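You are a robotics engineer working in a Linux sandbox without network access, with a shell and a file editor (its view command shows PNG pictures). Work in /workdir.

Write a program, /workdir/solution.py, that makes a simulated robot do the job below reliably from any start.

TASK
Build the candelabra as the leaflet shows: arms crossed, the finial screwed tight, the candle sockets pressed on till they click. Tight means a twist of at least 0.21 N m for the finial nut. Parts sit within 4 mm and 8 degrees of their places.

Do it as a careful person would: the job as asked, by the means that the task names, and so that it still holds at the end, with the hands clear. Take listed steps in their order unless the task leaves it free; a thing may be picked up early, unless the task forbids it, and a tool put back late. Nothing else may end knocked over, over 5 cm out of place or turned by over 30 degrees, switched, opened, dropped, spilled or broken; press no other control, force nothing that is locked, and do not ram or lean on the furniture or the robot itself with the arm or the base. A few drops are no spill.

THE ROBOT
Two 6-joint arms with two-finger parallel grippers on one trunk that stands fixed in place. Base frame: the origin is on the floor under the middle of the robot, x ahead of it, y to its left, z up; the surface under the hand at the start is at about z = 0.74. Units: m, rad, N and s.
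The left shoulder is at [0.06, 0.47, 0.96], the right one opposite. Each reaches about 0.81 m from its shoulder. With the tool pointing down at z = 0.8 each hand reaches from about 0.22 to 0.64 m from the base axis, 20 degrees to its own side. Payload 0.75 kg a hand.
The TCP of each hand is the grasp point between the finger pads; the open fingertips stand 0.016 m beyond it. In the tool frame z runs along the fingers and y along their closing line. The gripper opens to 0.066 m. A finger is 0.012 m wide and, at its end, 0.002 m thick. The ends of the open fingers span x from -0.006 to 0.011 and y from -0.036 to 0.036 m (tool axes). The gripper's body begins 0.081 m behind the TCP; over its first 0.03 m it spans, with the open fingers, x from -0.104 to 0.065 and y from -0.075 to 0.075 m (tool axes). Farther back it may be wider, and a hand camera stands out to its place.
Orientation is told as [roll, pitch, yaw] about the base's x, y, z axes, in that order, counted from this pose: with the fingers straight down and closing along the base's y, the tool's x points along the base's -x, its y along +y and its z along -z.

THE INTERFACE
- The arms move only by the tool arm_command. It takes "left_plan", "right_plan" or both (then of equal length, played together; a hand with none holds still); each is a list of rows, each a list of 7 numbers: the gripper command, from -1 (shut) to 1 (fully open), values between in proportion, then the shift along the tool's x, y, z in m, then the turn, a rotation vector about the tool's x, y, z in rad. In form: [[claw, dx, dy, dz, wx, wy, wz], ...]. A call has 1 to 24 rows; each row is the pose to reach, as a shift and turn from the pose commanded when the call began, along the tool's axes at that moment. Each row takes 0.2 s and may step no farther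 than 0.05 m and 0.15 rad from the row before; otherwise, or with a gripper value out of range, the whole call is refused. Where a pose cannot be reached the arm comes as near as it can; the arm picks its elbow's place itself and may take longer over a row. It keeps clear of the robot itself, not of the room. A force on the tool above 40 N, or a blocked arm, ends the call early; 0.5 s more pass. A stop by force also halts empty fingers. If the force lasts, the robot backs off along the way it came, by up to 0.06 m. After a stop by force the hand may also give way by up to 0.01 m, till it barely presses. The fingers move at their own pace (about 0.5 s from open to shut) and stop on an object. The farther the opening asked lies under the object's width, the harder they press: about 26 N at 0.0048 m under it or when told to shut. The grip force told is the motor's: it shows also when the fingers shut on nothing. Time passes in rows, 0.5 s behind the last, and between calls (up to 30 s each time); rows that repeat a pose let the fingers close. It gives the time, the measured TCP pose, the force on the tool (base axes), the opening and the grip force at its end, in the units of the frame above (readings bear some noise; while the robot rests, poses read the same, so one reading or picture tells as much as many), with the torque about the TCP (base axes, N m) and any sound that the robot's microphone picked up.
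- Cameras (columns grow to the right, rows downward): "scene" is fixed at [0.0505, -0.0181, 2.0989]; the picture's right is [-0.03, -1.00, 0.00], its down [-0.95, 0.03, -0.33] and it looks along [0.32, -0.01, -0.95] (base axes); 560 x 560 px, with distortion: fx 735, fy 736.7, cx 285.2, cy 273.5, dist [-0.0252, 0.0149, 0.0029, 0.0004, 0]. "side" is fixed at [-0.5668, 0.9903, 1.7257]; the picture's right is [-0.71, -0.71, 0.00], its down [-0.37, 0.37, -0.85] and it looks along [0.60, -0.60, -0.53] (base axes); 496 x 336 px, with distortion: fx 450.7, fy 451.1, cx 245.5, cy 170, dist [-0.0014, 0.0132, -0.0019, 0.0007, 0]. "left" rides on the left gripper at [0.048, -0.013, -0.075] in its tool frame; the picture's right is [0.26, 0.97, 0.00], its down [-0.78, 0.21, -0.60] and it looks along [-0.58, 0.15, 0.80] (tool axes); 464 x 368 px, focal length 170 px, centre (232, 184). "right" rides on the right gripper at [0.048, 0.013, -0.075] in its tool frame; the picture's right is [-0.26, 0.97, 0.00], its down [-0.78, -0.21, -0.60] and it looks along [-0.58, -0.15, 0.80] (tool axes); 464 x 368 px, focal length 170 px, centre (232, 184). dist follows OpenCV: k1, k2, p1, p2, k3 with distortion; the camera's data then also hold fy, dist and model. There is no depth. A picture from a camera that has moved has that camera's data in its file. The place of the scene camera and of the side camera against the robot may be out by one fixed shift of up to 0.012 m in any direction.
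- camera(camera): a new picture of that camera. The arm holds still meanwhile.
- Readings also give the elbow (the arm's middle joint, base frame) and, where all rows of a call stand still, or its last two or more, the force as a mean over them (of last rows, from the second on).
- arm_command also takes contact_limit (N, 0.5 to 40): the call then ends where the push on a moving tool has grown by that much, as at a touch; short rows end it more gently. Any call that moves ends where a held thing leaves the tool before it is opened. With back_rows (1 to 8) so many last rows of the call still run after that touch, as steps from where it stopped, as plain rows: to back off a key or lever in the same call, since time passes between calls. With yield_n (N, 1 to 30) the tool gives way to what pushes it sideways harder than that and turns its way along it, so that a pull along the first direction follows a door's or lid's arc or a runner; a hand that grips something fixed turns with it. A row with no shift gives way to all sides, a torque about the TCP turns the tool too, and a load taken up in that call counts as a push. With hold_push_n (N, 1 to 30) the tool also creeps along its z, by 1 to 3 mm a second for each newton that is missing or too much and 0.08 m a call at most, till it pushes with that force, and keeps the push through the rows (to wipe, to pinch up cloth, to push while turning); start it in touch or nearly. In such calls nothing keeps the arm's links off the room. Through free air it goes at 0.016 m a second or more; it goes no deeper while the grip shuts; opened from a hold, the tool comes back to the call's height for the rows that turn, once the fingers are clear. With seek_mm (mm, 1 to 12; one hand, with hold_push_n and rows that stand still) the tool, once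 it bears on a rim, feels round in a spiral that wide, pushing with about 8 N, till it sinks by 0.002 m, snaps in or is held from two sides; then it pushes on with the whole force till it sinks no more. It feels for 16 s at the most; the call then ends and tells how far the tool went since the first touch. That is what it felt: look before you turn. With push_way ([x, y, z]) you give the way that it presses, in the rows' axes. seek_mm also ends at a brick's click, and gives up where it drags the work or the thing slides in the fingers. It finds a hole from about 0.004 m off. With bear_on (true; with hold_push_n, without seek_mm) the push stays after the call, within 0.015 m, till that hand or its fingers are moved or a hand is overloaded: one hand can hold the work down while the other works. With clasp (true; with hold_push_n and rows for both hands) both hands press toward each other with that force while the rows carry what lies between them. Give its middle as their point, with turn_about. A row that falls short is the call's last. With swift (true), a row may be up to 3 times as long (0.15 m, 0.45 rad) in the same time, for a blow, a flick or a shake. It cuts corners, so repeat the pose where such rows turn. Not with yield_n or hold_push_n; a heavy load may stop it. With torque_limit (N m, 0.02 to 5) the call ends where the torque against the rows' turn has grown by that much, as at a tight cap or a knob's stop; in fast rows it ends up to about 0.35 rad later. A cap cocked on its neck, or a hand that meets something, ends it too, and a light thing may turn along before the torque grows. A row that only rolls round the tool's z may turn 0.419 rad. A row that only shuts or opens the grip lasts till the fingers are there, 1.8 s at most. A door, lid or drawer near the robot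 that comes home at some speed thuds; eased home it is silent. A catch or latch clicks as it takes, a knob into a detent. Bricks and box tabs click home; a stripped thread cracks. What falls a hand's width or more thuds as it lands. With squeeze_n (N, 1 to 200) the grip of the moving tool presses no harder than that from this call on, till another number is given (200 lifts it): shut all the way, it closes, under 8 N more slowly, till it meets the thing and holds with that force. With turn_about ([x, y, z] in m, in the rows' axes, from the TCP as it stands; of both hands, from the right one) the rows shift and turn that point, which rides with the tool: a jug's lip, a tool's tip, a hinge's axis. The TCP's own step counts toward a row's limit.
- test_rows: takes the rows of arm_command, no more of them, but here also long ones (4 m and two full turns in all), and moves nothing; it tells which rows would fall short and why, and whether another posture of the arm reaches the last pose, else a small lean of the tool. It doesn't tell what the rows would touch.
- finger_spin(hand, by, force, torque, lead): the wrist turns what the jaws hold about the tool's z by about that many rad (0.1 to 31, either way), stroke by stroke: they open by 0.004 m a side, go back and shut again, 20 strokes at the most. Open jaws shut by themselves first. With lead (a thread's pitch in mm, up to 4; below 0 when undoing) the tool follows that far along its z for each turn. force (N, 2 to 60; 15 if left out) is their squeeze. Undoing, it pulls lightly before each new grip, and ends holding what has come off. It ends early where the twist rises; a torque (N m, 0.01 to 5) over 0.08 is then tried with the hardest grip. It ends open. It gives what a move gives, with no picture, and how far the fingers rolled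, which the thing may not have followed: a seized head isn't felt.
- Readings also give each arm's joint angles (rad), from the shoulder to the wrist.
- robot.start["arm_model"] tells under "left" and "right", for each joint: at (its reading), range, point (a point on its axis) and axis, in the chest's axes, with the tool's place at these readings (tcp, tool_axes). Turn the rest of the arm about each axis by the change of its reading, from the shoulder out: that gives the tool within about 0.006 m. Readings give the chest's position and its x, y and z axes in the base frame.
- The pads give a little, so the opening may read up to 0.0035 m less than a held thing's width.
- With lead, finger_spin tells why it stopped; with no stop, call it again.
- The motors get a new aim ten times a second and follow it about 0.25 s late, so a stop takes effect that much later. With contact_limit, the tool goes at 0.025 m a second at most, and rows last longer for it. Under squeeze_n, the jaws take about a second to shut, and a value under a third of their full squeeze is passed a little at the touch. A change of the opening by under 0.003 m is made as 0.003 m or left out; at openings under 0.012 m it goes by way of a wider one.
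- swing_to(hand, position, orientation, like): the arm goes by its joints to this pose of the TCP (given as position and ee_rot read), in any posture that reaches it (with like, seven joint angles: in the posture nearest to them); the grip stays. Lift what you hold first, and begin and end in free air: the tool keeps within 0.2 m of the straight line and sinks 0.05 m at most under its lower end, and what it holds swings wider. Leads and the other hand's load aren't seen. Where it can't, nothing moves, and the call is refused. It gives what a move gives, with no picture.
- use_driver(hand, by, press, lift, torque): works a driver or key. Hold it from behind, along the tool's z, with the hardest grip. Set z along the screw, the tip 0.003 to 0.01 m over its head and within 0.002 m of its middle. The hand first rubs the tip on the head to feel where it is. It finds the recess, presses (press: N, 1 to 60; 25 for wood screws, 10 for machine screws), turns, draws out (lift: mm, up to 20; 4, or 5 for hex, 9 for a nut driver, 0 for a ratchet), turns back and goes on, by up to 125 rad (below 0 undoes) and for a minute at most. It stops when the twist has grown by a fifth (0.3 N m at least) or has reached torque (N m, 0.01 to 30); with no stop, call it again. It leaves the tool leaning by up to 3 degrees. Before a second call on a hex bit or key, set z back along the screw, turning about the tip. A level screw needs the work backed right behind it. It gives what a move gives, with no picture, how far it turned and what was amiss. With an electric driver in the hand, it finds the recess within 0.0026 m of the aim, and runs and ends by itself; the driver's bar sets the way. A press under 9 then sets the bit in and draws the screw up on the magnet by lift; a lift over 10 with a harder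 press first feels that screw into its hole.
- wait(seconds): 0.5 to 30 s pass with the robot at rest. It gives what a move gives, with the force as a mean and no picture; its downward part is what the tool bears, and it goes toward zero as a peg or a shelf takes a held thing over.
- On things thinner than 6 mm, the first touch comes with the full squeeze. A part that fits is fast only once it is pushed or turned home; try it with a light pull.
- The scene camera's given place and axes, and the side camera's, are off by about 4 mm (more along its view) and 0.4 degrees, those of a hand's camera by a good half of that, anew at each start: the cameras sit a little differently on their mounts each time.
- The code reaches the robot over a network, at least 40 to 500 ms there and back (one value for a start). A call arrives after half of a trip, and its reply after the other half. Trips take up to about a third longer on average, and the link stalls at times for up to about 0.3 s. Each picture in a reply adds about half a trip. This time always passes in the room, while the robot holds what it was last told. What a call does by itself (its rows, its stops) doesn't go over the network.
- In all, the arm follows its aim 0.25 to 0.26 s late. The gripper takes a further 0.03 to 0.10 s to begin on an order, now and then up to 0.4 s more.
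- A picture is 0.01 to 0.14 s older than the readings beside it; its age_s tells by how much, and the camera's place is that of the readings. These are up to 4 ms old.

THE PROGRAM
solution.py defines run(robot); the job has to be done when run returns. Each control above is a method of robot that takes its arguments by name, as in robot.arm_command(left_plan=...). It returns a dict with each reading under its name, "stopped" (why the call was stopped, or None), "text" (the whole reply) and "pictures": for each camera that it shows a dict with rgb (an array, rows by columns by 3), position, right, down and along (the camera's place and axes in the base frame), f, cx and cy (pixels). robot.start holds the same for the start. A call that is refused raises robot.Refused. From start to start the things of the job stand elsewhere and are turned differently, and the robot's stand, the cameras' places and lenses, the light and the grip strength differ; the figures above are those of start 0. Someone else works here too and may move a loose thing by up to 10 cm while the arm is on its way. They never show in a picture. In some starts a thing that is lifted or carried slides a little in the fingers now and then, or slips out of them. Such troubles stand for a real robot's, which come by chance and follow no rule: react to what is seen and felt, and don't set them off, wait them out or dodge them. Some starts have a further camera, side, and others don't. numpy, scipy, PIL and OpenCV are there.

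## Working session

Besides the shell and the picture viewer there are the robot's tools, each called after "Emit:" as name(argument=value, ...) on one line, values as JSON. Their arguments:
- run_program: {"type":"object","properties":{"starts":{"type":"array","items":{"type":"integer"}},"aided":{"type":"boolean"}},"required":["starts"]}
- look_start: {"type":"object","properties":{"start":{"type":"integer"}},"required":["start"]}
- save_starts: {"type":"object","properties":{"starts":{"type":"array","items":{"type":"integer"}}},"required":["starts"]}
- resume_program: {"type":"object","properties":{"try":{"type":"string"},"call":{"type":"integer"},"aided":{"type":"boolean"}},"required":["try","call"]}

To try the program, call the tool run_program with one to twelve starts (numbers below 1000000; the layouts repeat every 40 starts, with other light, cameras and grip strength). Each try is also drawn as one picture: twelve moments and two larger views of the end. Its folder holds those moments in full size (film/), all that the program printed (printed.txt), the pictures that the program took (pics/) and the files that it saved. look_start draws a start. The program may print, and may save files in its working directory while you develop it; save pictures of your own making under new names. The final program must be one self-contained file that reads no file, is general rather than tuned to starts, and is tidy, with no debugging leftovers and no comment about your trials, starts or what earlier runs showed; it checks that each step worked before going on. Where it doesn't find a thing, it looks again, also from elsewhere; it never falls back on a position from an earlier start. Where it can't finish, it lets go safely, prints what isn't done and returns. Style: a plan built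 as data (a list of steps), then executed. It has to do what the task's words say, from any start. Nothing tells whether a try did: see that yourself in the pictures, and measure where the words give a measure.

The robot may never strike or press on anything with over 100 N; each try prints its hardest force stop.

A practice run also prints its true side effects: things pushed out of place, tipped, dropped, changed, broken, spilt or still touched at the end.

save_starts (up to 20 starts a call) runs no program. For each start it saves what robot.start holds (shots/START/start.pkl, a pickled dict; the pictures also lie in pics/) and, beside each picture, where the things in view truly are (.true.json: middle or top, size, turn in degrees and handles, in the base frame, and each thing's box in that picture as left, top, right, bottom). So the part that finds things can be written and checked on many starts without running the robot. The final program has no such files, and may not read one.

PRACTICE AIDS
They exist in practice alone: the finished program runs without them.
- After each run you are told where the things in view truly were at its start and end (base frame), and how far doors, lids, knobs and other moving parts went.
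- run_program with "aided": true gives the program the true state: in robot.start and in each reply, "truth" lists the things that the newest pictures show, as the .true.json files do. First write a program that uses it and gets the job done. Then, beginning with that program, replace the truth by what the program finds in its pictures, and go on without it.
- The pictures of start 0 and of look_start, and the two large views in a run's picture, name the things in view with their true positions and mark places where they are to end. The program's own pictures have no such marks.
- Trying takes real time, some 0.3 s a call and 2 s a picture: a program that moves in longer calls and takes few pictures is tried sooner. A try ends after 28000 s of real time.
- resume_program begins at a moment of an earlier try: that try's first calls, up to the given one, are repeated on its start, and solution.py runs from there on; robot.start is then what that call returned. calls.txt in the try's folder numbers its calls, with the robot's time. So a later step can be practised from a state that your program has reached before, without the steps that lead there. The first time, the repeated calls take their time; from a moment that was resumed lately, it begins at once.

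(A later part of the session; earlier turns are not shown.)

```bash
cd /workdir; cat src/b_vision.py
```

```text
# ---------------------------------------------------------------- the parts

def annulus(inner, outer, *centres):
    return lambda u, v: np.any([abs(np.hypot(u - c, v) - (inner + outer) / 2) <= (outer - inner) / 2
                                for c in centres or (0,)], axis=0)


def strips(u0, u1, v0, v1):
    return lambda u, v: (abs(u) >= u0) & (abs(u) <= u1) & (abs(v) >= v0) & (abs(v) <= v1)


def rectangle(u, v, z):
    corners = [(u, v, z), (-u, v, z), (-u, -v, z), (u, -v, z)]
    return list(zip(corners, corners[1:] + corners[:1]))


def solid(*circles, sides=28, x=0.0):
    """The corners of the convex solid that these circles (radius, height) span."""
    angles = (np.arange(sides) + 0.5) * 2 * np.pi / sides
    return np.vstack([np.c_[x + r * np.cos(angles), r * np.sin(angles), z + 0 * angles] for r, z in circles])


PIN, FLANGE, PIN_TOP, CUP = 0.095, 0.031, 0.047, 0.034
COLLAR, SQUARE_TOP, ROD_TOP = 0.034, 0.154, 0.169
WITHIN_REACH = (0.14, -0.66), (0.8, 0.62)
CANDLE_HOLES = (-0.078, -0.026, 0.026, 0.078)
MAT, GREY, PURPLE, PINK, WARM, BRIGHT, DIM, SOLID = range(8)
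SCATTER = np.random.default_rng(0).uniform(-0.12, 0.12, (2, 60000)).T

# Each kind of part, upright with its origin under its middle:
#   rims   circles (radius, height, offset along x) and
#   lines  straight edges that show from above,
#   hulls  convex solids whose outlines show,
#   close  those whose outlines show only in the hand,
#   zones  what a map from above shows at a height round it (tone, height, region),
#   body   upright cylinders (offset along x, radius, height) that enclose it,
#   grip   its width between the fingers, the height at which they hold it and how far beyond the TCP that is,
#   leans  how far the hand may lean for that, if not as it likes,
#   period the turn after which it looks the same, if it is not round,
#   rough  how far its facets stray from a round outline.
# One that may fall over also has
#   tilts  the angles at which it comes to rest,
#   sides  the solids and
#   soles  the circles underneath that show then,
#   fallen its zones when it lies on its side,
#   rights the tilt from which it falls upright when let go, if no hand can turn it all the way.
BEAD = dict(hulls=[solid((0.0117, 0.028), (0.018, 0.019), (0.018, 0.009))], rims=[(0.006, 0.028, 0)], rough=0.0005,
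            body=[(0, 0.019, 0.028)], grip=(0.037, 0.014, 0.008), tilts=(0.96, np.pi / 2), soles=[(0.006, 0, 0)],
            sides=[solid((0.0117, 0.028), (0.018, 0.019), (0.018, 0.009), (0.0117, 0))])
GEM = solid((0.012, 0.0135), (0.0144, 0.02), (0.0144, 0.029), (0.0015, 0.044))
PINS = [solid((0.0035, FLANGE + 0.003), (0.0035, PIN_TOP), sides=12, x=x) for x in (-PIN, PIN)]
BAR = np.array(list(itertools.product((0.016, 0.075), (-0.0045, 0.0045), (0.002, 0.01))))
KINDS = {
    'foot': dict(rims=[(0.07, 0.014, 0), (0.03, 0.023, 0)], grip=(0.009, 0.058, 0.005), leans=(0.75, 0.85, 0.95),
                 body=[(0, 0.07, 0.014), (0, 0.03, 0.024), (0, 0.014, COLLAR)],
                 zones=[(GREY, 0.012, annulus(0, 0.064)), (BRIGHT, 0.012, annulus(0.02, 0.06)),
                        (MAT, 0.008, annulus(0.076, 0.083))]),
    'rod': dict(hulls=[solid((0.0053, COLLAR), (0.0053, SQUARE_TOP - 0.001), sides=4),
                       solid((0.0025, SQUARE_TOP + 0.004), (0.0025, ROD_TOP), sides=12)], body=[(0, 0.005, ROD_TOP)]),
    'rack': dict(lines=rectangle(0.105, 0.0275, 0.025), period=np.pi,
                 body=[(x, 0.0275, 0.025) for x in np.linspace(-0.088, 0.088, 11)],
                 zones=[(WARM, 0.025, strips(0, 0.1, 0, 0.022)), (MAT, 0.02, strips(0, 0.1, 0.035, 0.042)),
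                        (MAT, 0.02, strips(0.112, 0.12, 0, 0.025))]),
    'arm': dict(rims=[(0.0145, 0.014, 0), (0.011, FLANGE, -PIN), (0.011, FLANGE, PIN)], hulls=PINS,
                lines=rectangle(0.004, 0.004, 0.014) + [((0.016 * s, y, 0.011), (0.062 * s, y, 0.011))
                                                        for s in (-1, 1) for y in (-0.006, 0.006)],
                period=np.pi, grip=(0.029, 0.009, 0.009), leans=(0, 0.15, 0.3, 0.45),
                body=[(0, 0.0145, 0.014)] + [(x * s, r, h) for s in (-1, 1) for x, r, h in (
                    (0.022, 0.007, 0.012), (0.034, 0.007, 0.012), (0.046, 0.007, 0.012), (0.058, 0.007, 0.012),
                    (0.07, 0.007, 0.016), (0.08, 0.007, 0.024), (PIN, 0.011, FLANGE), (PIN, 0.004, PIN_TOP))],
                zones=[(GREY, 0.011, strips(0, 0.066, 0, 0.004)), (MAT, 0.011, strips(0.022, 0.07, 0.011, 0.016)),
                       (GREY, 0.014, annulus(0.007, 0.012)), (GREY, FLANGE, annulus(0, 0.009, -PIN, PIN))],
                tilts=(np.pi / 2, 1.77), rights=0.7, soles=[(0.0145, 0, 0)],
                sides=[solid((0.0145, 0), (0.0145, 0.014)), *PINS, BAR, BAR * [-1, 1, 1]],
                fallen=[(GREY, 0.02, strips(0, 0.066, 0, 0.003)), (MAT, 0.015, strips(0, 0.055, 0.013, 0.018)),
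                        (MAT, 0.015, strips(0.095, 0.11, 0, 0.003))]),
    'pin': dict(rims=[(0.011, 0, 0)], hulls=[solid((0.0035, 0.003), (0.0035, PIN_TOP - FLANGE), sides=12)],
                body=[(0, 0.0035, PIN_TOP - FLANGE)]),
    'purple bead': dict(BEAD, zones=[(PURPLE, 0.018, annulus(0.011, 0.016)), (MAT, 0.016, annulus(0.024, 0.028))]),
    'pink bead': dict(BEAD, zones=[(PINK, 0.018, annulus(0.011, 0.016)), (MAT, 0.016, annulus(0.024, 0.028))]),
    'finial': dict(hulls=[GEM], sides=[np.vstack([GEM, solid((0.011, 0))])], tilts=(1.4, np.pi / 2, 2.28),
                   body=[(0, 0.015, 0.044)], grip=(0.028, 0.0245, 0.005), leans=(0,), rough=0.0006,
                   zones=[(PINK, 0.026, annulus(0, 0.011)), (MAT, 0.024, annulus(0.02, 0.024))],
                   soles=[(0.011, 0, 0), (0.0025, 0, 0)],
                   fallen=[(PINK, 0.018, annulus(0, 0.01, -0.004)), (GREY, 0.02, annulus(0, 0.006, 0.015)),
                           (MAT, 0.015, strips(0, 0.02, 0.02, 0.024))]),
    'spacer': dict(rims=[(0.0158, 0.013, 0), (0.006, 0.013, 0)], body=[(0, 0.016, 0.013)], grip=(0.03, 0.009, 0.009),
                   zones=[(GREY, 0.013, annulus(0.008, 0.013)), (BRIGHT, 0.013, annulus(0.008, 0.012)),
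                          (DIM, 0.013, annulus(0, 0.003)), (MAT, 0.012, annulus(0.021, 0.025))],
                   tilts=(np.pi / 2,), sides=[solid((0.0158, 0), (0.0158, 0.013))], soles=[(0.0158, 0, 0), (0.006, 0, 0)],
                   fallen=[(SOLID, 0.028, strips(0, 0.004, 0, 0.01)), (MAT, 0.016, annulus(0.022, 0.026))]),
    'ring': dict(rims=[(0.0255, 0.014, 0), (0.0228, 0.014, 0), (0.004, 0.005, 0)], body=[(0, 0.026, 0.014)],
                 grip=(0.051, 0.009, 0.009),
                 zones=[(GREY, 0.008, annulus(0.008, 0.017)), (GREY, 0.012, annulus(0.018, 0.023)),
                        (MAT, 0.012, annulus(0.032, 0.037))], tilts=(np.pi,), rights=1.4,
                 sides=[solid((0.0255, 0.014), (0.0255, 0.005), (0.014, 0))], soles=[(0.014, 0, 0), (0.004, 0, 0)]),
    'socket': dict(rims=[(0.014, CUP, 0), (0.0108, CUP, 0)], body=[(0, 0.014, CUP)], grip=(0.027, 0.026, 0.006),
                   zones=[(GREY, CUP, annulus(0.009, 0.012)), (GREY, 0.03, annulus(0, 0.006)),
                          (MAT, CUP, annulus(0.018, 0.022))], tilts=(1.31, np.pi / 2, np.pi),
                   close=[solid((0.011, 0), (0.0135, 0.016), (0.0135, CUP))],
                   sides=[solid((0.0105, 0), (0.014, 0.014), (0.014, CUP))], soles=[(0.0105, 0, 0), (0.0035, 0, 0)],
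                   fallen=[(SOLID, 0.022, strips(0, 0.014, 0, 0.007)), (MAT, 0.015, strips(0, 0.018, 0.02, 0.024)),
                           (MAT, 0.015, strips(0.024, 0.028, 0, 0.012))]),
    'candle': dict(hulls=[solid((0.01, 0), (0.01, 0.089))], rims=[(0.01, 0.089, 0)], grip=(0.02, 0.066, 0.006),
                   body=[(0, 0.01, 0.089), (0, 0.004, 0.109)], tilts=(np.pi / 2,), soles=[(0.01, 0, 0)],
                   zones=[(SOLID, height, annulus(0, 0.007)) for height in (0.02, 0.055, 0.089)],
                   sides=[solid((0.01, 0), (0.01, 0.089)), solid((0.003, 0.094), (0.0035, 0.099), (0.0005, 0.109))],
                   fallen=[(SOLID, 0.015, strips(0, 0.042, 0, 0.006)), (MAT, 0.01, strips(0, 0.045, 0.015, 0.019)),
                           (MAT, 0.01, strips(0.052, 0.058, 0.007, 0.012))]),
}


class Part:
    def __init__(self, kind, position, axes=None):
        self.kind, self.shape = kind, KINDS[kind]
        self.p = np.array(position, float)
        self.R = np.eye(3) if axes is None else axes

    @property
    def yaw(self):
        return bearing(self.R[:, 0])

    @property
    def upright(self):
        return bool(self.R[2, 2] > 0.9)

    def at(self, x=0.0, z=0.0):
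        return self.p + self.R @ [x, 0, z]

    @property
    def middle(self):
        return self.at(0, self.shape['body'][0][2] / 2)

    def moved(self, position, axes=None):
        return Part(self.kind, position, self.R if axes is None else axes)

    def zones(self, count):
        """For each of the part's zones: its tone, and up to so many points in it."""
        for tone, height, region in self.shape['zones']:
            yield tone, self.at(0, height) + SCATTER[region(*SCATTER.T)][:count] @ self.R.T[:2]

    def outline(self, view):
        """Points on the edges that the part shows in this view, and the edges' directions there."""
        points, along = [np.zeros((0, 3))], [np.zeros((0, 3))]
        eye = (view.c - self.p) @ self.R[:, 2]
        for radius, z, x in [rim for rim in self.shape.get('rims', ()) if eye > rim[1]] + \
                [rim for rim in self.shape.get('soles', ()) if eye < rim[1]]:
            angles = np.linspace(0, 2 * np.pi, int(12 + 1500 * radius), endpoint=False)
            c, s = np.cos(angles), np.sin(angles)
            points.append(np.c_[x + radius * c, radius * s, z + 0 * c])
            along.append(np.c_[-s, c, 0 * c])
        lines = list(self.shape.get('lines', ())) * self.upright
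        close = self.shape.get('close', ()) if np.linalg.norm(view.c - self.p) < 0.135 else ()
        for cloud in self.shape.get('hulls' if self.upright else 'sides', close):
            pixels = np.float32(view.project(self.p + cloud @ self.R.T))
            corners = cloud[cv2.convexHull(pixels, returnPoints=False)[:, 0]]
            lines += zip(corners, np.roll(corners, 1, axis=0))
        for a, b in lines:
            step = np.subtract(b, a)
            count = int(np.linalg.norm(step) / 0.004) + 1
            points.append(a + np.outer((np.arange(count) + 0.5) / count, step))
            along.append(np.tile(step / np.linalg.norm(step), (count, 1)))
        return self.p + np.vstack(points) @ self.R.T, np.vstack(along) @ self.R.T


def hinge(kind):
    """The part's own axis about which it falls over."""
    return np.eye(3)[0 if kind == 'arm' else 1]


def tipped(kind, yaw, tilt):
    return rz(yaw) @ turn(-tilt * hinge(kind))


def resting(kind, place, axes):
    """A part that rests on the table with these axes and with its middle over this place."""
    part = Part(kind, np.zeros(3), axes)
    lowest = 0 if part.upright else (np.vstack(part.shape['sides']) @ axes[2]).min()
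    return part.moved(np.r_[(place - part.middle)[:2], TABLE - lowest])


# ---------------------------------------------------------------- pictures

class View:
    """A picture from a pinhole camera at c with the axes R; `free` marks where nothing of the robot is."""

    def __init__(self, picture):
        self.f, self.middle = picture['f'], np.array([picture['cx'], picture['cy']]) - 0.5
        self.c = np.array(picture['position'], float)
        self.R = Rotation.from_matrix(np.array([picture[k] for k in ('right', 'down', 'along')]).T).as_matrix()
        rgb = np.float32(picture['rgb'])
        self.free = np.ones(rgb.shape[:2], np.float32)
        if 'dist' in picture:
            def lens(fy):
                return np.array([[self.f, 0, self.middle[0]], [0, fy, self.middle[1]], [0, 0, 1]])
            rgb, self.free = (cv2.undistort(image, lens(picture['fy']), np.array(picture['dist'], float), None, lens(self.f))
                              for image in (rgb, self.free))
        self.rgb = cv2.GaussianBlur(rgb, (0, 0), 0.6)

    def project(self, points):
        local = (np.asarray(points) - self.c) @ self.R
        return local[..., :2] / np.maximum(local[..., 2:], 0.01) * self.f + self.middle

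    def on_plane(self, pixel, z):
        ray = self.R @ np.r_[(np.asarray(pixel) - self.middle) / self.f, 1]
        return self.c + ray * (z - self.c[2]) / ray[2]

    @staticmethod
    def sample(image, pixels):
        if not pixels.size:
            return np.zeros(pixels.shape[:-1] + image.shape[2:])
        return cv2.remap(image, np.float32(pixels[..., 0]), np.float32(pixels[..., 1]), cv2.INTER_LINEAR)

    def region(self, points):
        """The pixels within the outline of these points."""
        outline = cv2.convexHull(np.int32(np.clip(self.project(points), -4000, 4000)))
        return cv2.fillConvexPoly(np.zeros(self.free.shape, np.uint8), outline, 1)

    def covered(self, parts):
        """The pixels that these parts may cover."""
        mask = np.zeros(self.free.shape, np.uint8)
        for x, y, radius, bottom, top in cylinders(*parts):
            mask |= self.region(solid((radius + 0.003, bottom), (radius + 0.003, top)) + [x, y, 0])
        return mask

    def tint(self, part):
        """The share of the part's own tone in what shows in its place."""
        tone, points = next(part.zones(60))
        free, share = (self.sample(image, self.project(points)[None]) for image in (self.free, self.colours()[..., tone]))
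        return ((free * share).sum() + 1) / (free.sum() + 1)

    def mat_round(self, part, others, backdrop):
        """The share of mat in what shows round the part."""
        band = (cv2.dilate(self.covered([part]), np.ones((11, 11))) > self.covered([part, *others])) & (self.free > 0.9)
        return self.colours(backdrop)[band, MAT].mean() if band.any() else 1.0

    def hide_fingers(self, fingers):
        near = cv2.dilate(sum(map(self.region, fingers)), np.ones((25, 25)))
        light = self.rgb.max(axis=2)
        dark = np.uint8(near * (light < max(0.42 * np.median(light[near == 0]), 1.6 * np.median(light[near > 0]))))
        dark = cv2.morphologyEx(dark, cv2.MORPH_OPEN, np.ones((3, 3)))
        self.free[cv2.dilate(dark, np.ones((5, 5))) > 0] = 0

    def tones(self):
        """Green, blue and brightness of each pixel, as logarithms against those of the mat."""
        red, green, blue = np.moveaxis(np.log(self.rgb + 10), 2, 0)
        tones = np.dstack([green - (red + blue) / 2, blue - red, (red + green + blue) / 3])
        mat = tones[(tones[..., 0] > 0.1) & (abs(tones[..., 1]) < 0.25)]
        return tones - np.float32(np.median(mat, axis=0) if len(mat) else (0.16, 0, 4.8))

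    def without(self, parts):
        """The tones that the picture would have without these parts, but with the bare rack."""
        tones = self.tones() * (1 - self.covered(parts))[..., None]
        for rack in (self.covered([part]) > 0 for part in parts if part.kind == 'rack'):
            tones[rack] = np.median(self.tones()[rack], axis=0)
        return tones

    def colours(self, backdrop=0):
        """How much each pixel looks like MAT, GREY, PURPLE, PINK, WARM, BRIGHT, DIM and anything SOLID. What has the
        tones of the backdrop counts as mat."""
        tones = self.tones()
        green, blue, light = np.moveaxis(tones, 2, 0)
        solid = ramp(np.minimum(*(np.linalg.norm((tones - usual) * [1, 0.5, 0], axis=2) for usual in (0, backdrop))),
                     0.055, 0.115)
        gem = ramp(-green, 0.26, 0.36) * solid
        warm = ramp(-blue, 0.18, 0.3) * (solid - gem)
        pink = gem * ramp(-blue, -0.1, 0.1)
        return np.float32(np.dstack([1 - solid, solid - gem - warm, gem - pink, pink, warm,
                                     ramp(light, -0.3, 0.2), ramp(-light, -0.55, -0.1), solid]))


class Map:
    """What several views show on level planes over a rectangle of the table."""
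    CELL = 0.002

    def __init__(self, views, low, high, backdrop=0):
        self.x, self.y = (np.arange(low[k], high[k], self.CELL) for k in (0, 1))
        self.views = [(view, view.colours(backdrop)) for view in views]
        self.backdrop, self.layers = backdrop, {}

    def layer(self, height):
        if height not in self.layers:
            points = np.stack(np.broadcast_arrays(self.x[:, None], self.y[None, :], TABLE + height), axis=-1)
            total, weights = 0, 1e-6
            for view, colours in self.views:
                pixels, distance = view.project(points), np.linalg.norm(points - view.c, axis=-1)
                steep = ramp((view.c[2] - TABLE - height) / distance, 0.5, 0.9)
                weight = np.float32(view.sample(view.free, pixels) * steep ** 2 * (view.f / distance / 500) ** 2)[..., None]
                total = total + weight * np.dstack([view.sample(colours[..., k:k + 4], pixels) for k in (0, 4)])
                weights = weights + weight
            self.layers[height] = total / np.maximum(weights, 0.02)
        return self.layers[height]

    def score(self, zones, period=None):
        """For each cell: how well a part with these zones fits there (0 to 1), and its best yaw."""
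        grid = np.arange(-64, 65) * self.CELL
        best, yaws = np.zeros((2, len(self.x), len(self.y)), np.float32)
        for yaw in np.arange(0, period, 0.07) if period else [0.0]:
            u, v, _ = np.moveaxis(np.stack(np.broadcast_arrays(grid[:, None], grid[None, :], 0), axis=-1) @ rz(yaw), 2, 0)
            score = 1
            for tone, height, region in zones:
                kernel = np.float32(region(u, v))
                trim = 64 - np.abs(np.argwhere(kernel) - 64).max()
                kernel = kernel[trim:129 - trim, trim:129 - trim]
                score = score * cv2.filter2D(np.ascontiguousarray(self.layer(height)[..., tone]), -1,
                                             kernel / kernel.sum(), borderType=cv2.BORDER_CONSTANT)
            yaws[score > best] = yaw
            best = np.maximum(best, score)
        return cv2.GaussianBlur(best, (0, 0), 0.8), yaws

    def point(self, cell):
        return np.array([self.x[cell[0]], self.y[cell[1]], TABLE])

    def covered(self, part, margin):
        return np.any([np.hypot(self.x[:, None] - x, self.y[None, :] - y) < radius + margin
                       for x, y, radius, _, _ in cylinders(part)], axis=0)


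def cylinders(*parts):
    """Upright cylinders (x, y, radius, bottom, top) that enclose the parts."""
    found = []
    for part in parts:
        for x, radius, height in part.shape['body']:
            if part.upright:
                found.append((*part.at(x)[:2], radius, part.p[2], part.p[2] + height))
            else:
                found += [(*p[:2], radius, p[2] - radius, p[2] + radius)
                          for p in (part.at(x, z) for z in np.linspace(0.008, height - 0.008, 5))]
    return np.array(found).reshape(-1, 5)


def unhidden(points, eye, parts):
    """Which of the points are seen from the eye past these parts."""
    x, y, radius, bottom, top = cylinders(*parts).T[:, :, None]
    ray = eye - points
    first, last = (np.clip((z - points[:, 2]) / np.maximum(ray[:, 2], 1e-4), 0, 1) for z in (bottom, top))
    x, y = x - points[:, 0], y - points[:, 1]
    nearest = np.clip((x * ray[:, 0] + y * ray[:, 1]) / (ray[:, 0] ** 2 + ray[:, 1] ** 2), first, last)
    inside = np.hypot(x - nearest * ray[:, 0], y - nearest * ray[:, 1]) < radius + 0.001
    return ~np.any(inside & (last > first + 0.005), axis=0)


def edges(parts, view, others):
    """The points of the parts' edges that the view shows, and the edges' directions there."""
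    found = []
    for part in parts:
        points, along = part.outline(view)
        seen = view.sample(view.free, view.project(points)[None])[0] > 0.99
        seen &= unhidden(points, view.c, [other for other in (*parts, *others) if other is not part])
        found.append((points[seen], along[seen]))
    return [np.vstack(column) for column in zip(*found)]


def edge_profiles(parts, views, freedom, others, span):
    """For the points of the parts' edges: how many pixels each freedom moves them across the edge, the contrast at
    offsets of up to `span` pixels (by default as far as the freedom takes them), and how sharp they can be."""
    seen, rough = [], parts[0].shape.get('rough', 0.0003)
    for view in views:
        points, along = edges(parts, view, others)
        if len(points) >= 8:
            pixels = view.project(points)
            tangent = view.project(points + 1e-4 * along) - pixels
            tangent /= np.linalg.norm(tangent, axis=1, keepdims=True) + 1e-12
            normal = tangent[:, ::-1] * [1, -1]
            shifted = [view.project(points + 0.01 * (f[:3] + np.cross(f[3:], points - parts[0].p))) for f in freedom]
            seen.append((view, pixels, tangent, normal, ((np.array(shifted) - pixels) * normal).sum(axis=2).T / 0.01,
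                         np.hypot(0.5, rough * view.f / np.linalg.norm(points - view.c, axis=1))))
    if not seen:
        return None
    slope, blur = (np.concatenate([entry[k] for entry in seen]) for k in (4, 5))
    span = span or np.clip(np.ceil(1.6 * np.linalg.norm(slope, axis=1).max()), 2, 24)
    offsets, strengths = np.arange(-span - 1, span + 1.01, 0.5), []
    for view, pixels, tangent, normal, _, _ in seen:
        across = pixels[:, None] + offsets[None, :, None] * normal[:, None]
        profile = sum(view.sample(view.rgb, across + k * tangent[:, None]) for k in (-1, 0, 1)) / 3
        light = profile.mean(axis=2, keepdims=True)
        profile = light + 2.2 * (profile - light)
        strengths.append(np.linalg.norm(profile[:, 2:] - profile[:, :-2], axis=2) / (light.mean(axis=1) + 25))
    return slope, np.vstack(strengths), offsets[1:-1], blur


def fit(parts, views, freedom, others=()):
    """Move the parts as one along `freedom` (rows of a shift and a turn, each as large as it may be off) until their
    edges lie on those of the pictures. Gives the share of the edges that this confirms."""
    freedom, moved, support = np.array(freedom, float), 0, 0.0
    for span in (None, 2.0, 2.0, 1.5):
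        profiles = edge_profiles(parts, views, freedom, others, span)
        if profiles is None:
            return 0.0
        slope, strength, offsets, blur = profiles
        rows = np.arange(len(slope))
        if span is None:
            count = (61, 41, 17, 9, 5, 5)[len(freedom) - 1]
            guesses = np.array(list(itertools.product(np.linspace(-1.5, 1.5, count), repeat=len(freedom))))
            cells = np.rint((guesses @ slope.T - offsets[0]) / 0.5).astype(int) + 1
            merit = np.pad(strength / (strength + 0.15), ((0, 0), (1, 1)))[rows, np.clip(cells, 0, len(offsets) + 1)]
            step = guesses[np.argmax(merit.mean(axis=1) - 0.004 * (guesses ** 2).sum(axis=1))]
        else:
            inner = strength[:, 1:-1]
            peaks = inner * ((inner >= strength[:, :-2]) & (inner > strength[:, 2:]))
            k = np.argmax(peaks * np.exp(-(offsets[1:-1] / span) ** 2), axis=1) + 1
            before, peak, after = strength[rows, k - 1], peaks[rows, k - 1], strength[rows, k + 1]
            error = offsets[k] + 0.25 * (after - before) / np.maximum(2 * peak - before - after, 1e-6) * (peak > 0)
            trust, step = ramp(peak, 0.02, 0.12), np.zeros(len(freedom))
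            for _ in range(4):
                weight = trust / (1 + ((error - slope @ step) / blur) ** 2) / 2
                step = np.linalg.solve(slope.T * weight @ slope + np.eye(len(freedom)),
                                       slope.T * weight @ error - moved)
            support = np.mean(ramp(peak, 0.02, 0.06) * (abs(error - slope @ step) < 1.6 * blur))
        moved = moved + step
        pivot, shift, twist = parts[0].p, (step @ freedom)[:3], turn((step @ freedom)[3:])
        for part in parts:
            part.p, part.R = pivot + shift + twist @ (part.p - pivot), twist @ part.R
    return support


def shifts(*sizes):
    return [np.r_[size * axis, 0, 0, 0] for size, axis in zip(sizes, np.eye(3))]


def turning(axis, size, about=(0, 0, 0)):
    """The freedom to turn about an axis through the point `about`, counted from the part's origin."""
    return np.r_[np.cross(about, axis), axis] * size


def sliding(part, shift):
    """The freedom of a part that rests on the table."""
    freedom = shifts(shift, shift)
    if 'period' in part.shape:
        freedom.append(turning(UP, 12 * shift))
    elif abs(part.R[2, 2]) < 0.9:
        freedom.append(turning(UP, 2.5 * shift / part.shape['body'][0][2], part.middle - part.p))
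    return freedom


def candidates(chart, kind, taken, count, lying):
    """The best places for a part of this kind, as (score, part), away from the parts `taken`."""
    shape, found = KINDS[kind], []
    score, yaws = chart.score(shape['fallen'], 2 * np.pi) if lying else chart.score(shape['zones'], shape.get('period'))
    for part in taken:
        score[chart.covered(part, 0.008)] = 0
    for _ in range(count):
        cell = np.unravel_index(np.argmax(score), score.shape)
        part = resting(kind, chart.point(cell), tipped(kind, yaws[cell], np.pi / 2 * lying))
        found.append((float(score[cell]), part))
        score[chart.covered(part, 0.008)] = 0
    return found


def map_round(views, point):
    """A map round a point, in which whatever ground the views show there counts as mat."""
    ground = np.median(np.vstack([view.tones()[view.free > 0] for view in views]), axis=0) if views else 0
    return Map(views, point - 0.16, point + 0.16, ground)


def agreement(part, views, others):
    """How well the views confirm a part where it is, allowing each of them its own small error."""
    return sum(fit([part.moved(part.p)], [view], shifts(0.001, 0.001), others) for view in views) / max(len(views), 1)


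def identify(views, guess, others):
    """The pose in which a part near the guess agrees best with the views, as (support, part)."""
    rated, kind = [], guess.kind
    for tilt in (0, *guess.shape.get('tilts', ())):
        step = guess.shape.get('period', np.pi / 6) if 0 < tilt < np.pi else 6
        for yaw in bearing(guess.R @ hinge(kind)) - bearing(hinge(kind)) + np.arange(0, 6, step):
            part = resting(kind, guess.middle, tipped(kind, yaw, tilt))
            fit([part], views, sliding(part, 0.005), others)
            fit([part], views, sliding(part, 0.0015), others)
            rated.append((agreement(part, views, others), part))
    rated.sort(key=lambda entry: -entry[0])
    for _, part in rated[:4] if len(views) > 1 and rated[0][0] < 0.7 else ():
        propped = part.moved(part.p + 0.006 * UP)
        for size in (1, 1, 0.4):
            turns = [turning(axis, 0.15 * size, propped.middle - propped.p) for axis in np.eye(3)]
            fit([propped], views, shifts(0.004 * size, 0.004 * size, 0.007 * size) + turns, others)
        rated.append((agreement(propped, views, others) - 0.1, propped))
    return max(rated, key=lambda entry: entry[0])


def detect(views, kinds, taken=()):
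    """Find one part for each entry of `kinds`, lying as it comes in the kit, as far as the views show them."""
    chart, found, small = Map(views, *WITHIN_REACH), [], []
    for kind in KINDS:
        count = kinds.count(kind)
        for score, part in candidates(chart, kind, [*taken, *found], count + 2, kind == 'finial') if count else ():
            if score > 0.2:
                part.score = score * fit([part], views, sliding(part, 0.002))
                small.append(part)
        if kind in ('foot', 'rack', 'arm'):
            found += sorted(small, key=lambda part: -part.score)[:count]
            small = []
    spots = []
    for part in small:
        spot = next((s for s in spots if apart(s[0].middle, part.middle) < 0.02), None)
        spots.append([part]) if spot is None else spot.append(part)
    wanted = [kind for kind in kinds if kind not in ('foot', 'rack', 'arm')]
    choice = [[max((p for p in spot if p.kind == kind), key=lambda p: p.score, default=None) for spot in spots]
              for kind in wanted]
    if spots and wanted:
        merit = [[part.score if part else 0 for part in row] for row in choice]
        found += [choice[i][j] for i, j in zip(*linear_sum_assignment(merit, maximize=True)) if choice[i][j]]
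    return [part for part in found if part.score > 0.1]
```

```bash
cd /workdir; cat src/d_bench.py
```

```text
# ---------------------------------------------------------------- the table and the ways over it

KIT = ['rack', 'arm', 'arm', 'purple bead', 'purple bead', 'pink bead', 'finial', 'spacer'] + ['ring', 'socket'] * 4
AREA = (0.12, -0.72), (0.84, 0.62)
HEADINGS = np.radians(np.arange(-180, 180, 10))
LOOK = 0.05  # how far above its goal the hand stops for a picture

# Poses for the left hand (x, y, z, heading, direction and amount of a tilt); the right hand mirrors them.
SURVEY = [(0.36, 0.27, 1.0, -0.6, 0, 0), (0.40, 0.34, 0.97, -2.3, 0, 0), (0.44, 0.2, 0.97, -2.2, -0.6, 0.35),
          (0.34, 0.30, 0.97, -1.6, 1.2, 0.4), (0.36, 0.02, 0.97, -1.1, 0, 0), (0.27, 0.2, 0.97, -0.5, 2.6, 0.3),
          (0.54, 0.22, 0.97, -0.4, 0, 0), (0.33, 0.12, 0.97, 0.2, 2.4, 0.35), (0.42, 0.15, 0.97, 1.0, 0, 0),
          (0.36, 0.22, 0.97, 0.9, -2.1, 0.4)]

# A planned move: `arm` takes `part`, seen as having the axes `axes`, so that it is `held`, and brings it to `goal`.
Move = collections.namedtuple('Move', 'cost part arm axes held goal', defaults=[None] * 4)

# A part's place on the candelabra: it has to find its way in at the height `mouth` over `base`, and ends at `rest`.
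Place = collections.namedtuple('Place', 'base rest mouth')


def missing(kinds, parts):
    """The entries of `kinds` for which there is no part."""
    return list((collections.Counter(kinds) - collections.Counter(part.kind for part in parts)).elements())


def likenesses(part):
    """The poses in which the part looks as it does now."""
    turns = HEADINGS if abs(part.R[2, 2]) > 0.9 and 'period' not in part.shape else (0, np.pi)
    return [part.moved(part.p, part.R @ rz(angle)) for angle in turns]


def side_holds(part):
    """The ways to take hold of a part across its axis, as (cost, the part in the tool's frame)."""
    (_, height, reach), top = part.shape['grip'], part.shape['body'][0][2]
    leans = part.shape.get('leans', (0, 0.15, 0.3, 0.45, 0.6, 0.7, 0.78, 0.85))
    if not part.upright:
        leans = np.outer((0.73, 0.6, 0.9, 0.4, 1.25, np.pi / 2, 1.9, 2.2, 2.4), (1, -1)).ravel()
    for lean, twist in itertools.product(leans, (-0.5, -0.25, 0, 0.25, 0.5) if part.kind == 'arm' else (0,)):
        R = attitude(twist, lean)
        p = height * UP - reach * R[:, 2]
        tips = p[2] + finger_points(0, 1, [0.016]) @ R[2]
        if part.R[2, 2] < -0.9:
            p[2] -= max(tips.max() + 0.002 - top, 0)
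        else:
            p[2] += max(0.002 + 0.002 * (abs(lean) > 0.65) - tips.min(), 0)
            p[0] -= 0.001 * np.sign(R[0, 2]) * (not part.upright)
        yield 0.3 * (part.kind == 'arm' and abs(twist) < 0.4), part.moved(-R.T @ p, R.T)


def end_holds(part):
    """The ways to take hold of a part on its side by its two ends."""
    for line, lean in itertools.product((part.R[:, 2], -part.R[:, 2]), (0, 0.3, 0.6)):
        R = attitude(bearing(line) - np.pi / 2, lean)
        R = turn(np.cross(R[:, 1], line)) @ R
        p = part.middle - (0.014 if part.kind == 'arm' else 0.009) * R[:, 2]
        yield 1.0, part.moved(R.T @ (part.p - p), R.T @ part.R)


def holds(part):
    if abs(part.R[2, 2]) > 0.5 or part.kind == 'candle':
        return side_holds(part)
    return end_holds(part) if part.kind == 'arm' else itertools.chain(side_holds(part), end_holds(part))


def rough_grips(part):
    """Tool poses with the fingers round a part anywhere along its length and from any side."""
    along = {'arm': 0.05 * part.R[:, 0], 'candle': 0.03 * part.R[:, 2]}.get(part.kind, 0)
    for k, heading, lean in itertools.product((0, -1, 1) if np.any(along) else (0,), HEADINGS, (0, 0.3, 0.6)):
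        (x, y, z), R = part.middle + k * along, attitude(heading, lean)
        yield np.r_[[x, y] - 0.009 * R[:2, 2], max(z - 0.011, TABLE + 0.003 + 0.004 * lean) - 0.016 * R[2, 2]], R


def pinch(held):
    """How wide a held part is between the fingers, and its point between their pads."""
    if abs(held.R[1, 2]) > 0.9:
        return held.shape['body'][0][2], held.middle
    return held.shape['grip'][0], held.at(0, held.shape['grip'][1])


def tool_pose(part, held):
    """The tool pose that has the held part where `part` is."""
    R = part.R @ held.R.T
    return part.p - R @ held.p, R


def opening_for(held):
    return 0.064 if abs(held.R[1, 2]) > 0.9 else min(pinch(held)[0] + 0.016, 0.064)


def over(p):
    """The place over a tool place from which the hand looks at it and comes down, clear of the robot's beam."""
    return p + LOOK * UP + [np.clip(0.225 - p[0], 0, 0.025), 0, 0]


def strain(q):
    """How near the joints are to their ends."""
    return (np.maximum(1 - np.minimum(q - LOWEST, HIGHEST - q) / 0.35, 0) ** 2).sum() + 0.15 * q[3] ** 2


def gaps(points, columns):
    """How far each point is from the nearest of these cylinders, taken as solid down to the table."""
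    low, high = points.min(axis=0) - 0.07, points.max(axis=0) + 0.07
    x, y, radius, _, top = columns.T
    near = (x + radius > low[0]) & (x - radius < high[0]) & (y + radius > low[1]) & (y - radius < high[1])
    x, y, radius, _, top = columns[near & (top > low[2])].T[:, :, None]
    return outside(np.hypot(points[:, 0] - x, points[:, 1] - y) - radius, points[:, 2] - top).min(axis=0, initial=0.07)


def in_the_way(part, columns, margin):
    return any(gaps(np.array([(x, y, TABLE)]), columns)[0] < radius + margin for x, y, radius, _, _ in cylinders(part))


def outside(beside, above):
    return np.where(np.minimum(beside, above) > 0, np.hypot(beside, above), np.maximum(beside, above))


class Bench:
    """What is known of the table: the loose parts, the candelabra so far and whatever else is in the way."""

    def __init__(self, robot):
        self.robot, self.overhead = robot, Overhead(robot)
        self.arms = [Arm(robot, 'left'), Arm(robot, 'right')]
        self.loose, self.built = [], []
        self.clutter = [(np.zeros((1, 1)), TABLE + 0.19)]  # (map of the distance to it, its height)
        self.ground = self.mat = None
        self.backdrop = 0  # the tones of the scene camera's picture without the parts
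        self.reserved = np.zeros((0, 5))  # cylinders where nothing may be put down
        self.due = None  # (kind, yaw, Place) of the part that is being put in its place

    @property
    def foot(self):
        return self.built[0]

    def placed(self, kind):
        return [part for part in self.built if part.kind == kind]

    def lying(self, kind):
        return [part for part in self.loose if part.kind == kind]

    def others(self, *parts):
        return [part for part in self.loose + self.built if part not in parts]

    def columns(self, *parts):
        return cylinders(*self.others(*parts))

    def look_round(self):
        """Pictures of the table from both hands."""
        views = []
        for arm in self.arms:
            for x, y, z, heading, way, tilt in SURVEY:
                R = turn(tilt * level(way * arm.side - np.pi / 2)) @ attitude(heading * arm.side)
                poses = (arm.inverse(np.array([x, y * arm.side, z + rise]), R) for rise in (0, 0.04, 0.08, 0.12))
                q = next((q for q in poses if not self.built or self.clearance(arm, q, WIDEST, self.columns()) > 0.02), None)
                if q is not None:
                    arm.opening = WIDEST
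                    self.travel(arm, q, margin=0.02 * bool(self.built))
                    views.append(arm.look())
        return views

    def survey(self):
        """Find the parts from above, then calibrate the arms and their cameras on them."""
        self.park()
        for eye in (*self.arms, self.overhead):
            eye.error = 0 * eye.error
        scene = self.overhead.look()
        parts = detect([scene], ['foot'] + KIT)
        views = self.look_round()
        for view in views:
            align(view, parts)
        for reach in (6, 3):
            sights = sightings(scene, parts, 2.5) + [s for view in views for s in sightings(view, parts, reach)]
            misses = calibrate([*self.arms, self.overhead], [scene, *views], sights)
        for arm in self.arms:
            arm.read(arm.reply)
            if sum(view.eye is arm and miss < 1 for (view, *_), miss in zip(sights, misses)) < 12:
                raise Failed(f'the {arm.name} camera saw too little to be calibrated')
        self.park()
        scene = self.overhead.look()
        found = detect([scene], ['foot'] + KIT)
        found += detect(views, missing(['foot'] + KIT, found), found)
        if 'foot' in missing(['foot'], found):
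            raise Failed('the foot is not to be seen')
        self.built = [part for part in found if part.kind == 'foot']
        self.loose = [part for part in found if part.kind != 'foot']
        self.built.append(Part('rod', self.foot.p))
        self.find_candles(scene)
        self.mat = Map(views, *AREA).layer(0.005)[..., MAT] > 0.5
        self.map_clutter(scene)
        self.search(scene)
        self.backdrop = scene.without(self.others())

    def scan(self):
        """Look at the whole table afresh: keep the parts that are where they were, and search for the others.
        Tells whether the part that was due has turned out to sit in its place."""
        self.park()
        scene = self.overhead.look()
        if not self.find_foot([scene]) and not self.find_foot(self.look_round()):
            raise Failed('the foot is not to be seen')
        scene.free[scene.covered(self.built) > 0] = 0
        self.loose = [part for part in self.loose if not self.gone(part, scene)]
        if not self.lying('rack'):
            self.loose += detect([scene], ['rack'], self.others())
        self.find_candles(scene)
        self.map_clutter(scene)
        seated = self.due and self.due[0] in self.missing() and self.find_due(*self.due)
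        self.due = None
        self.search(scene)
        return seated

    def gone(self, part, scene):
        """Whether the scene camera sees the part's place without the part."""
        twin, others = part.moved(part.p), self.others(part)
        if len(edges([part], scene, others)[0]) < 0.4 * len(part.outline(scene)[0]):
            return False
        return fit([twin], [scene], sliding(twin, 0.002), others) < 0.45 or apart(twin.p, part.p) > 0.006

    def find_foot(self, views):
        if fit([part.moved(part.p) for part in self.built], views, sliding(self.foot, 0.003)) > 0.45:
            return True
        for foot in detect(views, ['foot']):
            shift = foot.p - self.foot.p
            for part in self.built:
                part.p = part.p + shift
            return True
        return False

    def find_candles(self, scene):
        for rack, x in itertools.product(self.lying('rack'), CANDLE_HOLES):
            candle = Part('candle', rack.at(x, 0.006))
            if 'candle' in self.missing() and all(apart(candle.p, other.p) > 0.02 for other in self.lying('candle')) \
                    and fit([candle.moved(candle.p)], [scene], sliding(candle, 0.0015), self.built) > 0.55:
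                self.loose.append(candle)

    def find_due(self, kind, yaw, place):
        """Whether a part that left the hand over its place sits there. One that sticks higher up counts as loose."""
        parts = [Part(kind, place.base.at(0, z), rz(yaw)) for z in np.arange(place.rest, place.mouth + 0.003, 0.003)]
        views, others = self.look_at(parts[0].middle, cylinders(parts[-1])[:, 4].max() - 0.015), self.others()
        for part in parts:
            fit([part], views, sliding(part, 0.002) + [np.r_[0.0015 * UP, 0, 0, 0]], others)
        part = max(parts, key=lambda part: agreement(part, views, others))
        if not views or agreement(part, views, others) * np.mean([view.tint(part) for view in views]) < 0.55:
            return False
        seated = part.p[2] < place.base.p[2] + place.rest + 0.005
        (self.built if seated else self.loose).append(part)
        return seated

    def missing(self):
        return missing(KIT[1:] + ['candle'] * 4, self.others())

    def charts(self, scene):
        """Maps of the table as seen from above, then from the hands, then of its outskirts."""
        yield Map([scene], *WITHIN_REACH, self.backdrop)
        yield Map(self.look_round(), *WITHIN_REACH)
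        for point in OUTSKIRTS:
            yield map_round(self.look_at(point, TABLE + 0.2), point)

    def search(self, scene):
        """Find the parts that are not accounted for, however they lie: a hand goes and looks at each likely place."""
        charts = self.charts(scene)
        while self.missing() and (chart := next(charts, None)):
            known = self.others(*self.lying('rack')) if np.ndim(chart.backdrop) > 1 else self.others()
            guesses = [entry for kind in set(self.missing()) for lying in {False, 'fallen' in KINDS[kind]}
                       for entry in candidates(chart, kind, known, 3, lying) if chart.views]
            for score, guess in sorted(guesses, key=lambda entry: -entry[0])[:8]:
                if score > 0.1 and self.unaccounted(guess):
                    support, part = self.examine(guess, chart.backdrop)
                    if support > 0.53 and self.unaccounted(part):
                        self.loose.append(part)
                        self.map_clutter(scene)

    def examine(self, guess, backdrop):
        """Look closely at a likely place for a part; gives what is there as (support, part). Unless the backdrop
        tells what stood there before, the part has to lie free."""
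        views, others = self.look_at(guess.middle, cylinders(guess)[:, 4].max()), self.others()
        if not views:
            return 0, guess
        places = [part for score, part in candidates(map_round(views, guess.middle), guess.kind, others, 2, not guess.upright)
                  if score > 0.1 and 0.006 < apart(part.middle, guess.middle) < 0.05]
        support, part = max((identify(views, place, others) for place in (guess, *places)), key=lambda entry: entry[0])
        if np.ndim(backdrop) < 2:
            support *= (1 + np.mean([view.mat_round(part, others, backdrop) for view in views])) / 2
        return support - 0.15 * (len(views) == 1), part

    def unaccounted(self, part):
        """Whether a part of this kind is missing, and no known part is in this one's place."""
        own = max(0.016, 0.75 * part.shape['grip'][0])
        return part.kind in self.missing() and all(
            np.linalg.norm(part.middle - other.middle) > (own if other.kind == part.kind else 0.016)
            for other in self.others(*self.lying('rack')))

    def look_at(self, point, top):
        """Pictures of a point from three sides, taken with the fingers well above the height `top`."""
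        views, columns = [], self.columns()
        for side in np.split(HEADINGS, 3):
            for rise in (0.045, 0.09, 0.14):
                poses = [(np.r_[(point - (0.025 + lean * 0.1) * level(heading))[:2], top + rise], attitude(heading, lean))
                         for heading in side[3:-3] for lean in (0, 0.3, 0.6)]
                arm, index = self.best_hand(poses, WIDEST, columns, 0)
                if index is not None:
                    arm.opening = WIDEST
                    self.travel(arm, arm.joints(*poses[index]))
                    views.append(arm.look())
                    break
        return views

    def map_clutter(self, scene):
        """What is neither mat nor a part counts as low along its edge and as tall farther in."""
        chart = Map([scene], *AREA)
        above = chart.layer(0.005)
        mat = np.where(above[..., MAT] + above[..., SOLID] > 0.9, above[..., MAT] > 0.5, self.mat)
        for part in self.others():
            mat |= chart.covered(part, 0.012 + 0.4 * (cylinders(part)[:, 4].max() - TABLE) * (part in self.loose))
        self.mat = mat = cv2.morphologyEx(np.uint8(mat), cv2.MORPH_OPEN, np.ones((7, 7))) > 0
        rows, columns = np.flatnonzero(mat.sum(axis=1) > 100), np.flatnonzero(mat.sum(axis=0) > 40)
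        table = np.zeros(mat.shape, bool)
        table[rows[0]:, :columns[-1]] = True

        def distance(free):
            return cv2.distanceTransform(np.uint8(free), cv2.DIST_L2, 5) * Map.CELL

        depth = distance(table & ~mat)
        self.clutter = [(distance(depth < 0.005) - 0.005, TABLE + 0.04), (distance(depth < 0.022), TABLE + 0.2)]
        self.ground = np.minimum(distance(table), self.clutter[0][0])

    @staticmethod
    def lookup(field, points):
        cells = np.rint((points[..., :2] - AREA[0]) / Map.CELL).astype(int)
        cells = np.clip(cells, 0, np.subtract(field.shape, 1))
        return field[cells[..., 0], cells[..., 1]]

    def clearance(self, arm, q, opening, columns, held=None):
        """The least gap between the arm, with what it holds, and everything else."""
        elbow, p, R = arm.chain(q + arm.error[:6])
        hand = hand_points(round(opening, 3))
        points = p + hand @ R.T
        gap = (points[hand[:, 2] < -0.04, 2] - TABLE).min()
        if held is not None:
            points = np.vstack([points, p + (held.p + surface(held.kind) @ held.R.T) @ R.T])
        forearm = np.linspace(p - HAND * R[:, 2], elbow, 8)
        for cloud, radius in ((points, 0), (forearm, 0.04)):
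            beam = outside(cloud[:, 0] - 0.181, abs(cloud[:, 2] - 0.805) - 0.031)
            fields = [outside(self.lookup(field, cloud), cloud[:, 2] - top) for field, top in self.clutter]
            gap = min(gap, np.min([beam, gaps(cloud, columns), *fields]) - radius)
        plinth = outside(abs(points - arm.shoulder)[:, :2].max(axis=1) - 0.108, points[:, 2] - arm.shoulder[2])
        return min(gap, plinth.min())

    def travel(self, arm, goal, margin=0.02):
        """Take the arm to these joint angles, over whatever is in the way. The other arm goes to rest first."""
        if goal is None:
            raise Failed(f'the {arm.name} arm does not reach the place')
        if goal is not arm.rest:
            self.park(arm)
        columns, routes = self.columns(), []
        opening = max(arm.opening, arm.width)
        ends = [(q, arm.pose(q)[0]) for q in (arm.q, goal)]
        for height in np.arange(min(p[2] for _, p in ends), 1.26, 0.03):
            a, b = (q - SHOULDER_JOINT * min(max(height - p[2], 0) / apart(p, arm.shoulder), 0.9) for q, p in ends)
            gap = min(self.clearance(arm, q, opening, columns, arm.held)
                      for q in np.linspace(a, b, 2 * arm.rows_between(a, b) + 4))
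            routes.append((gap, a, b))
            if gap >= margin:
                break
        gap, a, b = max(routes, key=lambda route: route[0])
        if gap < min(margin, 0.004):
            raise Failed(f'there is no free way for the {arm.name} arm')
        corners = [q for q, before in zip((a, b, goal), (arm.q, a, b)) if abs(q - before).max() > 0.001] or [goal]
        last = [arm.q, *corners][-2]
        arm.follow(corners[:-1] + [goal + (last - goal) * 0.3 / arm.rows_between(last, goal), goal])
        if abs(arm.q - arm.aim - arm.lag.mean(axis=0)).max() > 0.03:
            arm.reset(arm.aim)

    def park(self, *busy):
        for arm in self.arms:
            if arm not in busy and arm.aim is not arm.rest:
                self.travel(arm, arm.rest)
                arm.reset(arm.rest)

    def best_pose(self, arm, poses, opening, columns, rise, spent=0.0, limit=np.inf):
        """Of these tool poses, the one with the most room and the least strain and lean, as (cost, index)."""
        rated, best = [], (limit, None)
        for index, (p, R) in enumerate(poses):
            q = arm.joints(p, R)
            above = None if q is None else arm.joints(p + rise * UP, R)
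            if above is not None:
                balks = sum(abs(q - balk).max() < 0.4 for balk in arm.balks)
                rated.append((spent + max(strain(q), strain(above)) + 1.5 * (1 + R[2, 2]) + balks, index, q))
        for cost, index, q in sorted(rated, key=lambda entry: entry[0]):
            if cost >= best[0]:
                break
            gap = self.clearance(arm, q, opening, columns)
            if gap > 0.003 and cost + 3 * (1 - min(gap / 0.02, 1)) ** 2 < best[0]:
                best = cost + 3 * (1 - min(gap / 0.02, 1)) ** 2, index
        return best

    def best_hand(self, poses, opening, columns, rise):
        """The arm that takes one of these tool poses best, and the index of that pose."""
        (_, index), arm = min(((self.best_pose(arm, poses, opening, columns, rise), arm) for arm in self.arms),
                              key=lambda option: option[0][0])
        return arm, index

    def plan(self, part, goals, rise, columns):
        """The best Move that takes the part to one of the poses `goals` from `rise` above it; with no goals, the best
        way to pick it up. Where there is none, the cost is infinite."""
        best, likes = Move(np.inf, part), likenesses(part)
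        for arm, (cost, held) in itertools.product(self.arms, holds(part)):
            opening, picks = opening_for(held), [tool_pose(like, held) for like in likes]
            cost, pick = self.best_pose(arm, picks, opening, columns, LOOK, cost, best.cost)
            if pick is None or not self.fits_round(part, picks[pick], opening):
                continue
            if not goals:
                best = Move(cost, part, arm, likes[pick].R, held)
                continue
            puts = [tool_pose(goal, held) for goal in goals]
            cost, goal = self.best_pose(arm, puts, min(pinch(held)[0] + 0.01, opening), columns, rise, cost, best.cost)
            if goal is not None:
                best = Move(cost, part, arm, likes[pick].R, held, goals[goal])
        return best

    @staticmethod
    def fits_round(part, pose, opening):
        """Whether the open hand at this pose keeps clear of the part that it is to take."""
        return gaps(pose[0] + hand_points(round(opening, 3)) @ pose[1].T, cylinders(part)).min() > 0.002

    def spots(self, part, axes, near, columns, count):
        """Free places on the mat for the part with one of these axes, the roomiest and best in reach first."""
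        grid = np.array(list(itertools.product(np.arange(0.24, 0.66, 0.015), np.arange(-0.5, 0.55, 0.015), [TABLE])))
        rated = []
        for R in axes:
            model = resting(part.kind, np.zeros(3), R)
            room = np.full(len(grid), 0.035)
            for x, y, radius, _, _ in cylinders(model)[::1 + len(model.shape['body']) // 5]:
                points = grid + [x, y, 0]
                room = np.minimum(room, np.minimum(self.lookup(self.ground, points), gaps(points, columns)) - radius)
            reach = np.hypot(*(grid - near.shoulder).T[:2])
            costs = -60 * room + 20 * np.maximum(abs(reach - 0.42) - 0.08, 0) + np.hypot(*(grid - part.p).T[:2])
            rated += [(cost, resting(part.kind, point, R)) for cost, point in zip(costs[room > 0.012], grid[room > 0.012])]
        chosen = []
        for _, spot in sorted(rated, key=lambda entry: entry[0]):
            if all(apart(spot.p, other.p) > 0.04 or abs(spot.R - other.R).max() > 0.55 for other in chosen):
                chosen.append(spot)
                if len(chosen) == count:
                    break
        return chosen


@functools.cache
def surface(kind):
    """Points on the bottom and top edges of a part's body."""
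    return np.vstack([solid((radius, 0), (radius, height), sides=6, x=x) for x, radius, height in KINDS[kind]['body']])
```

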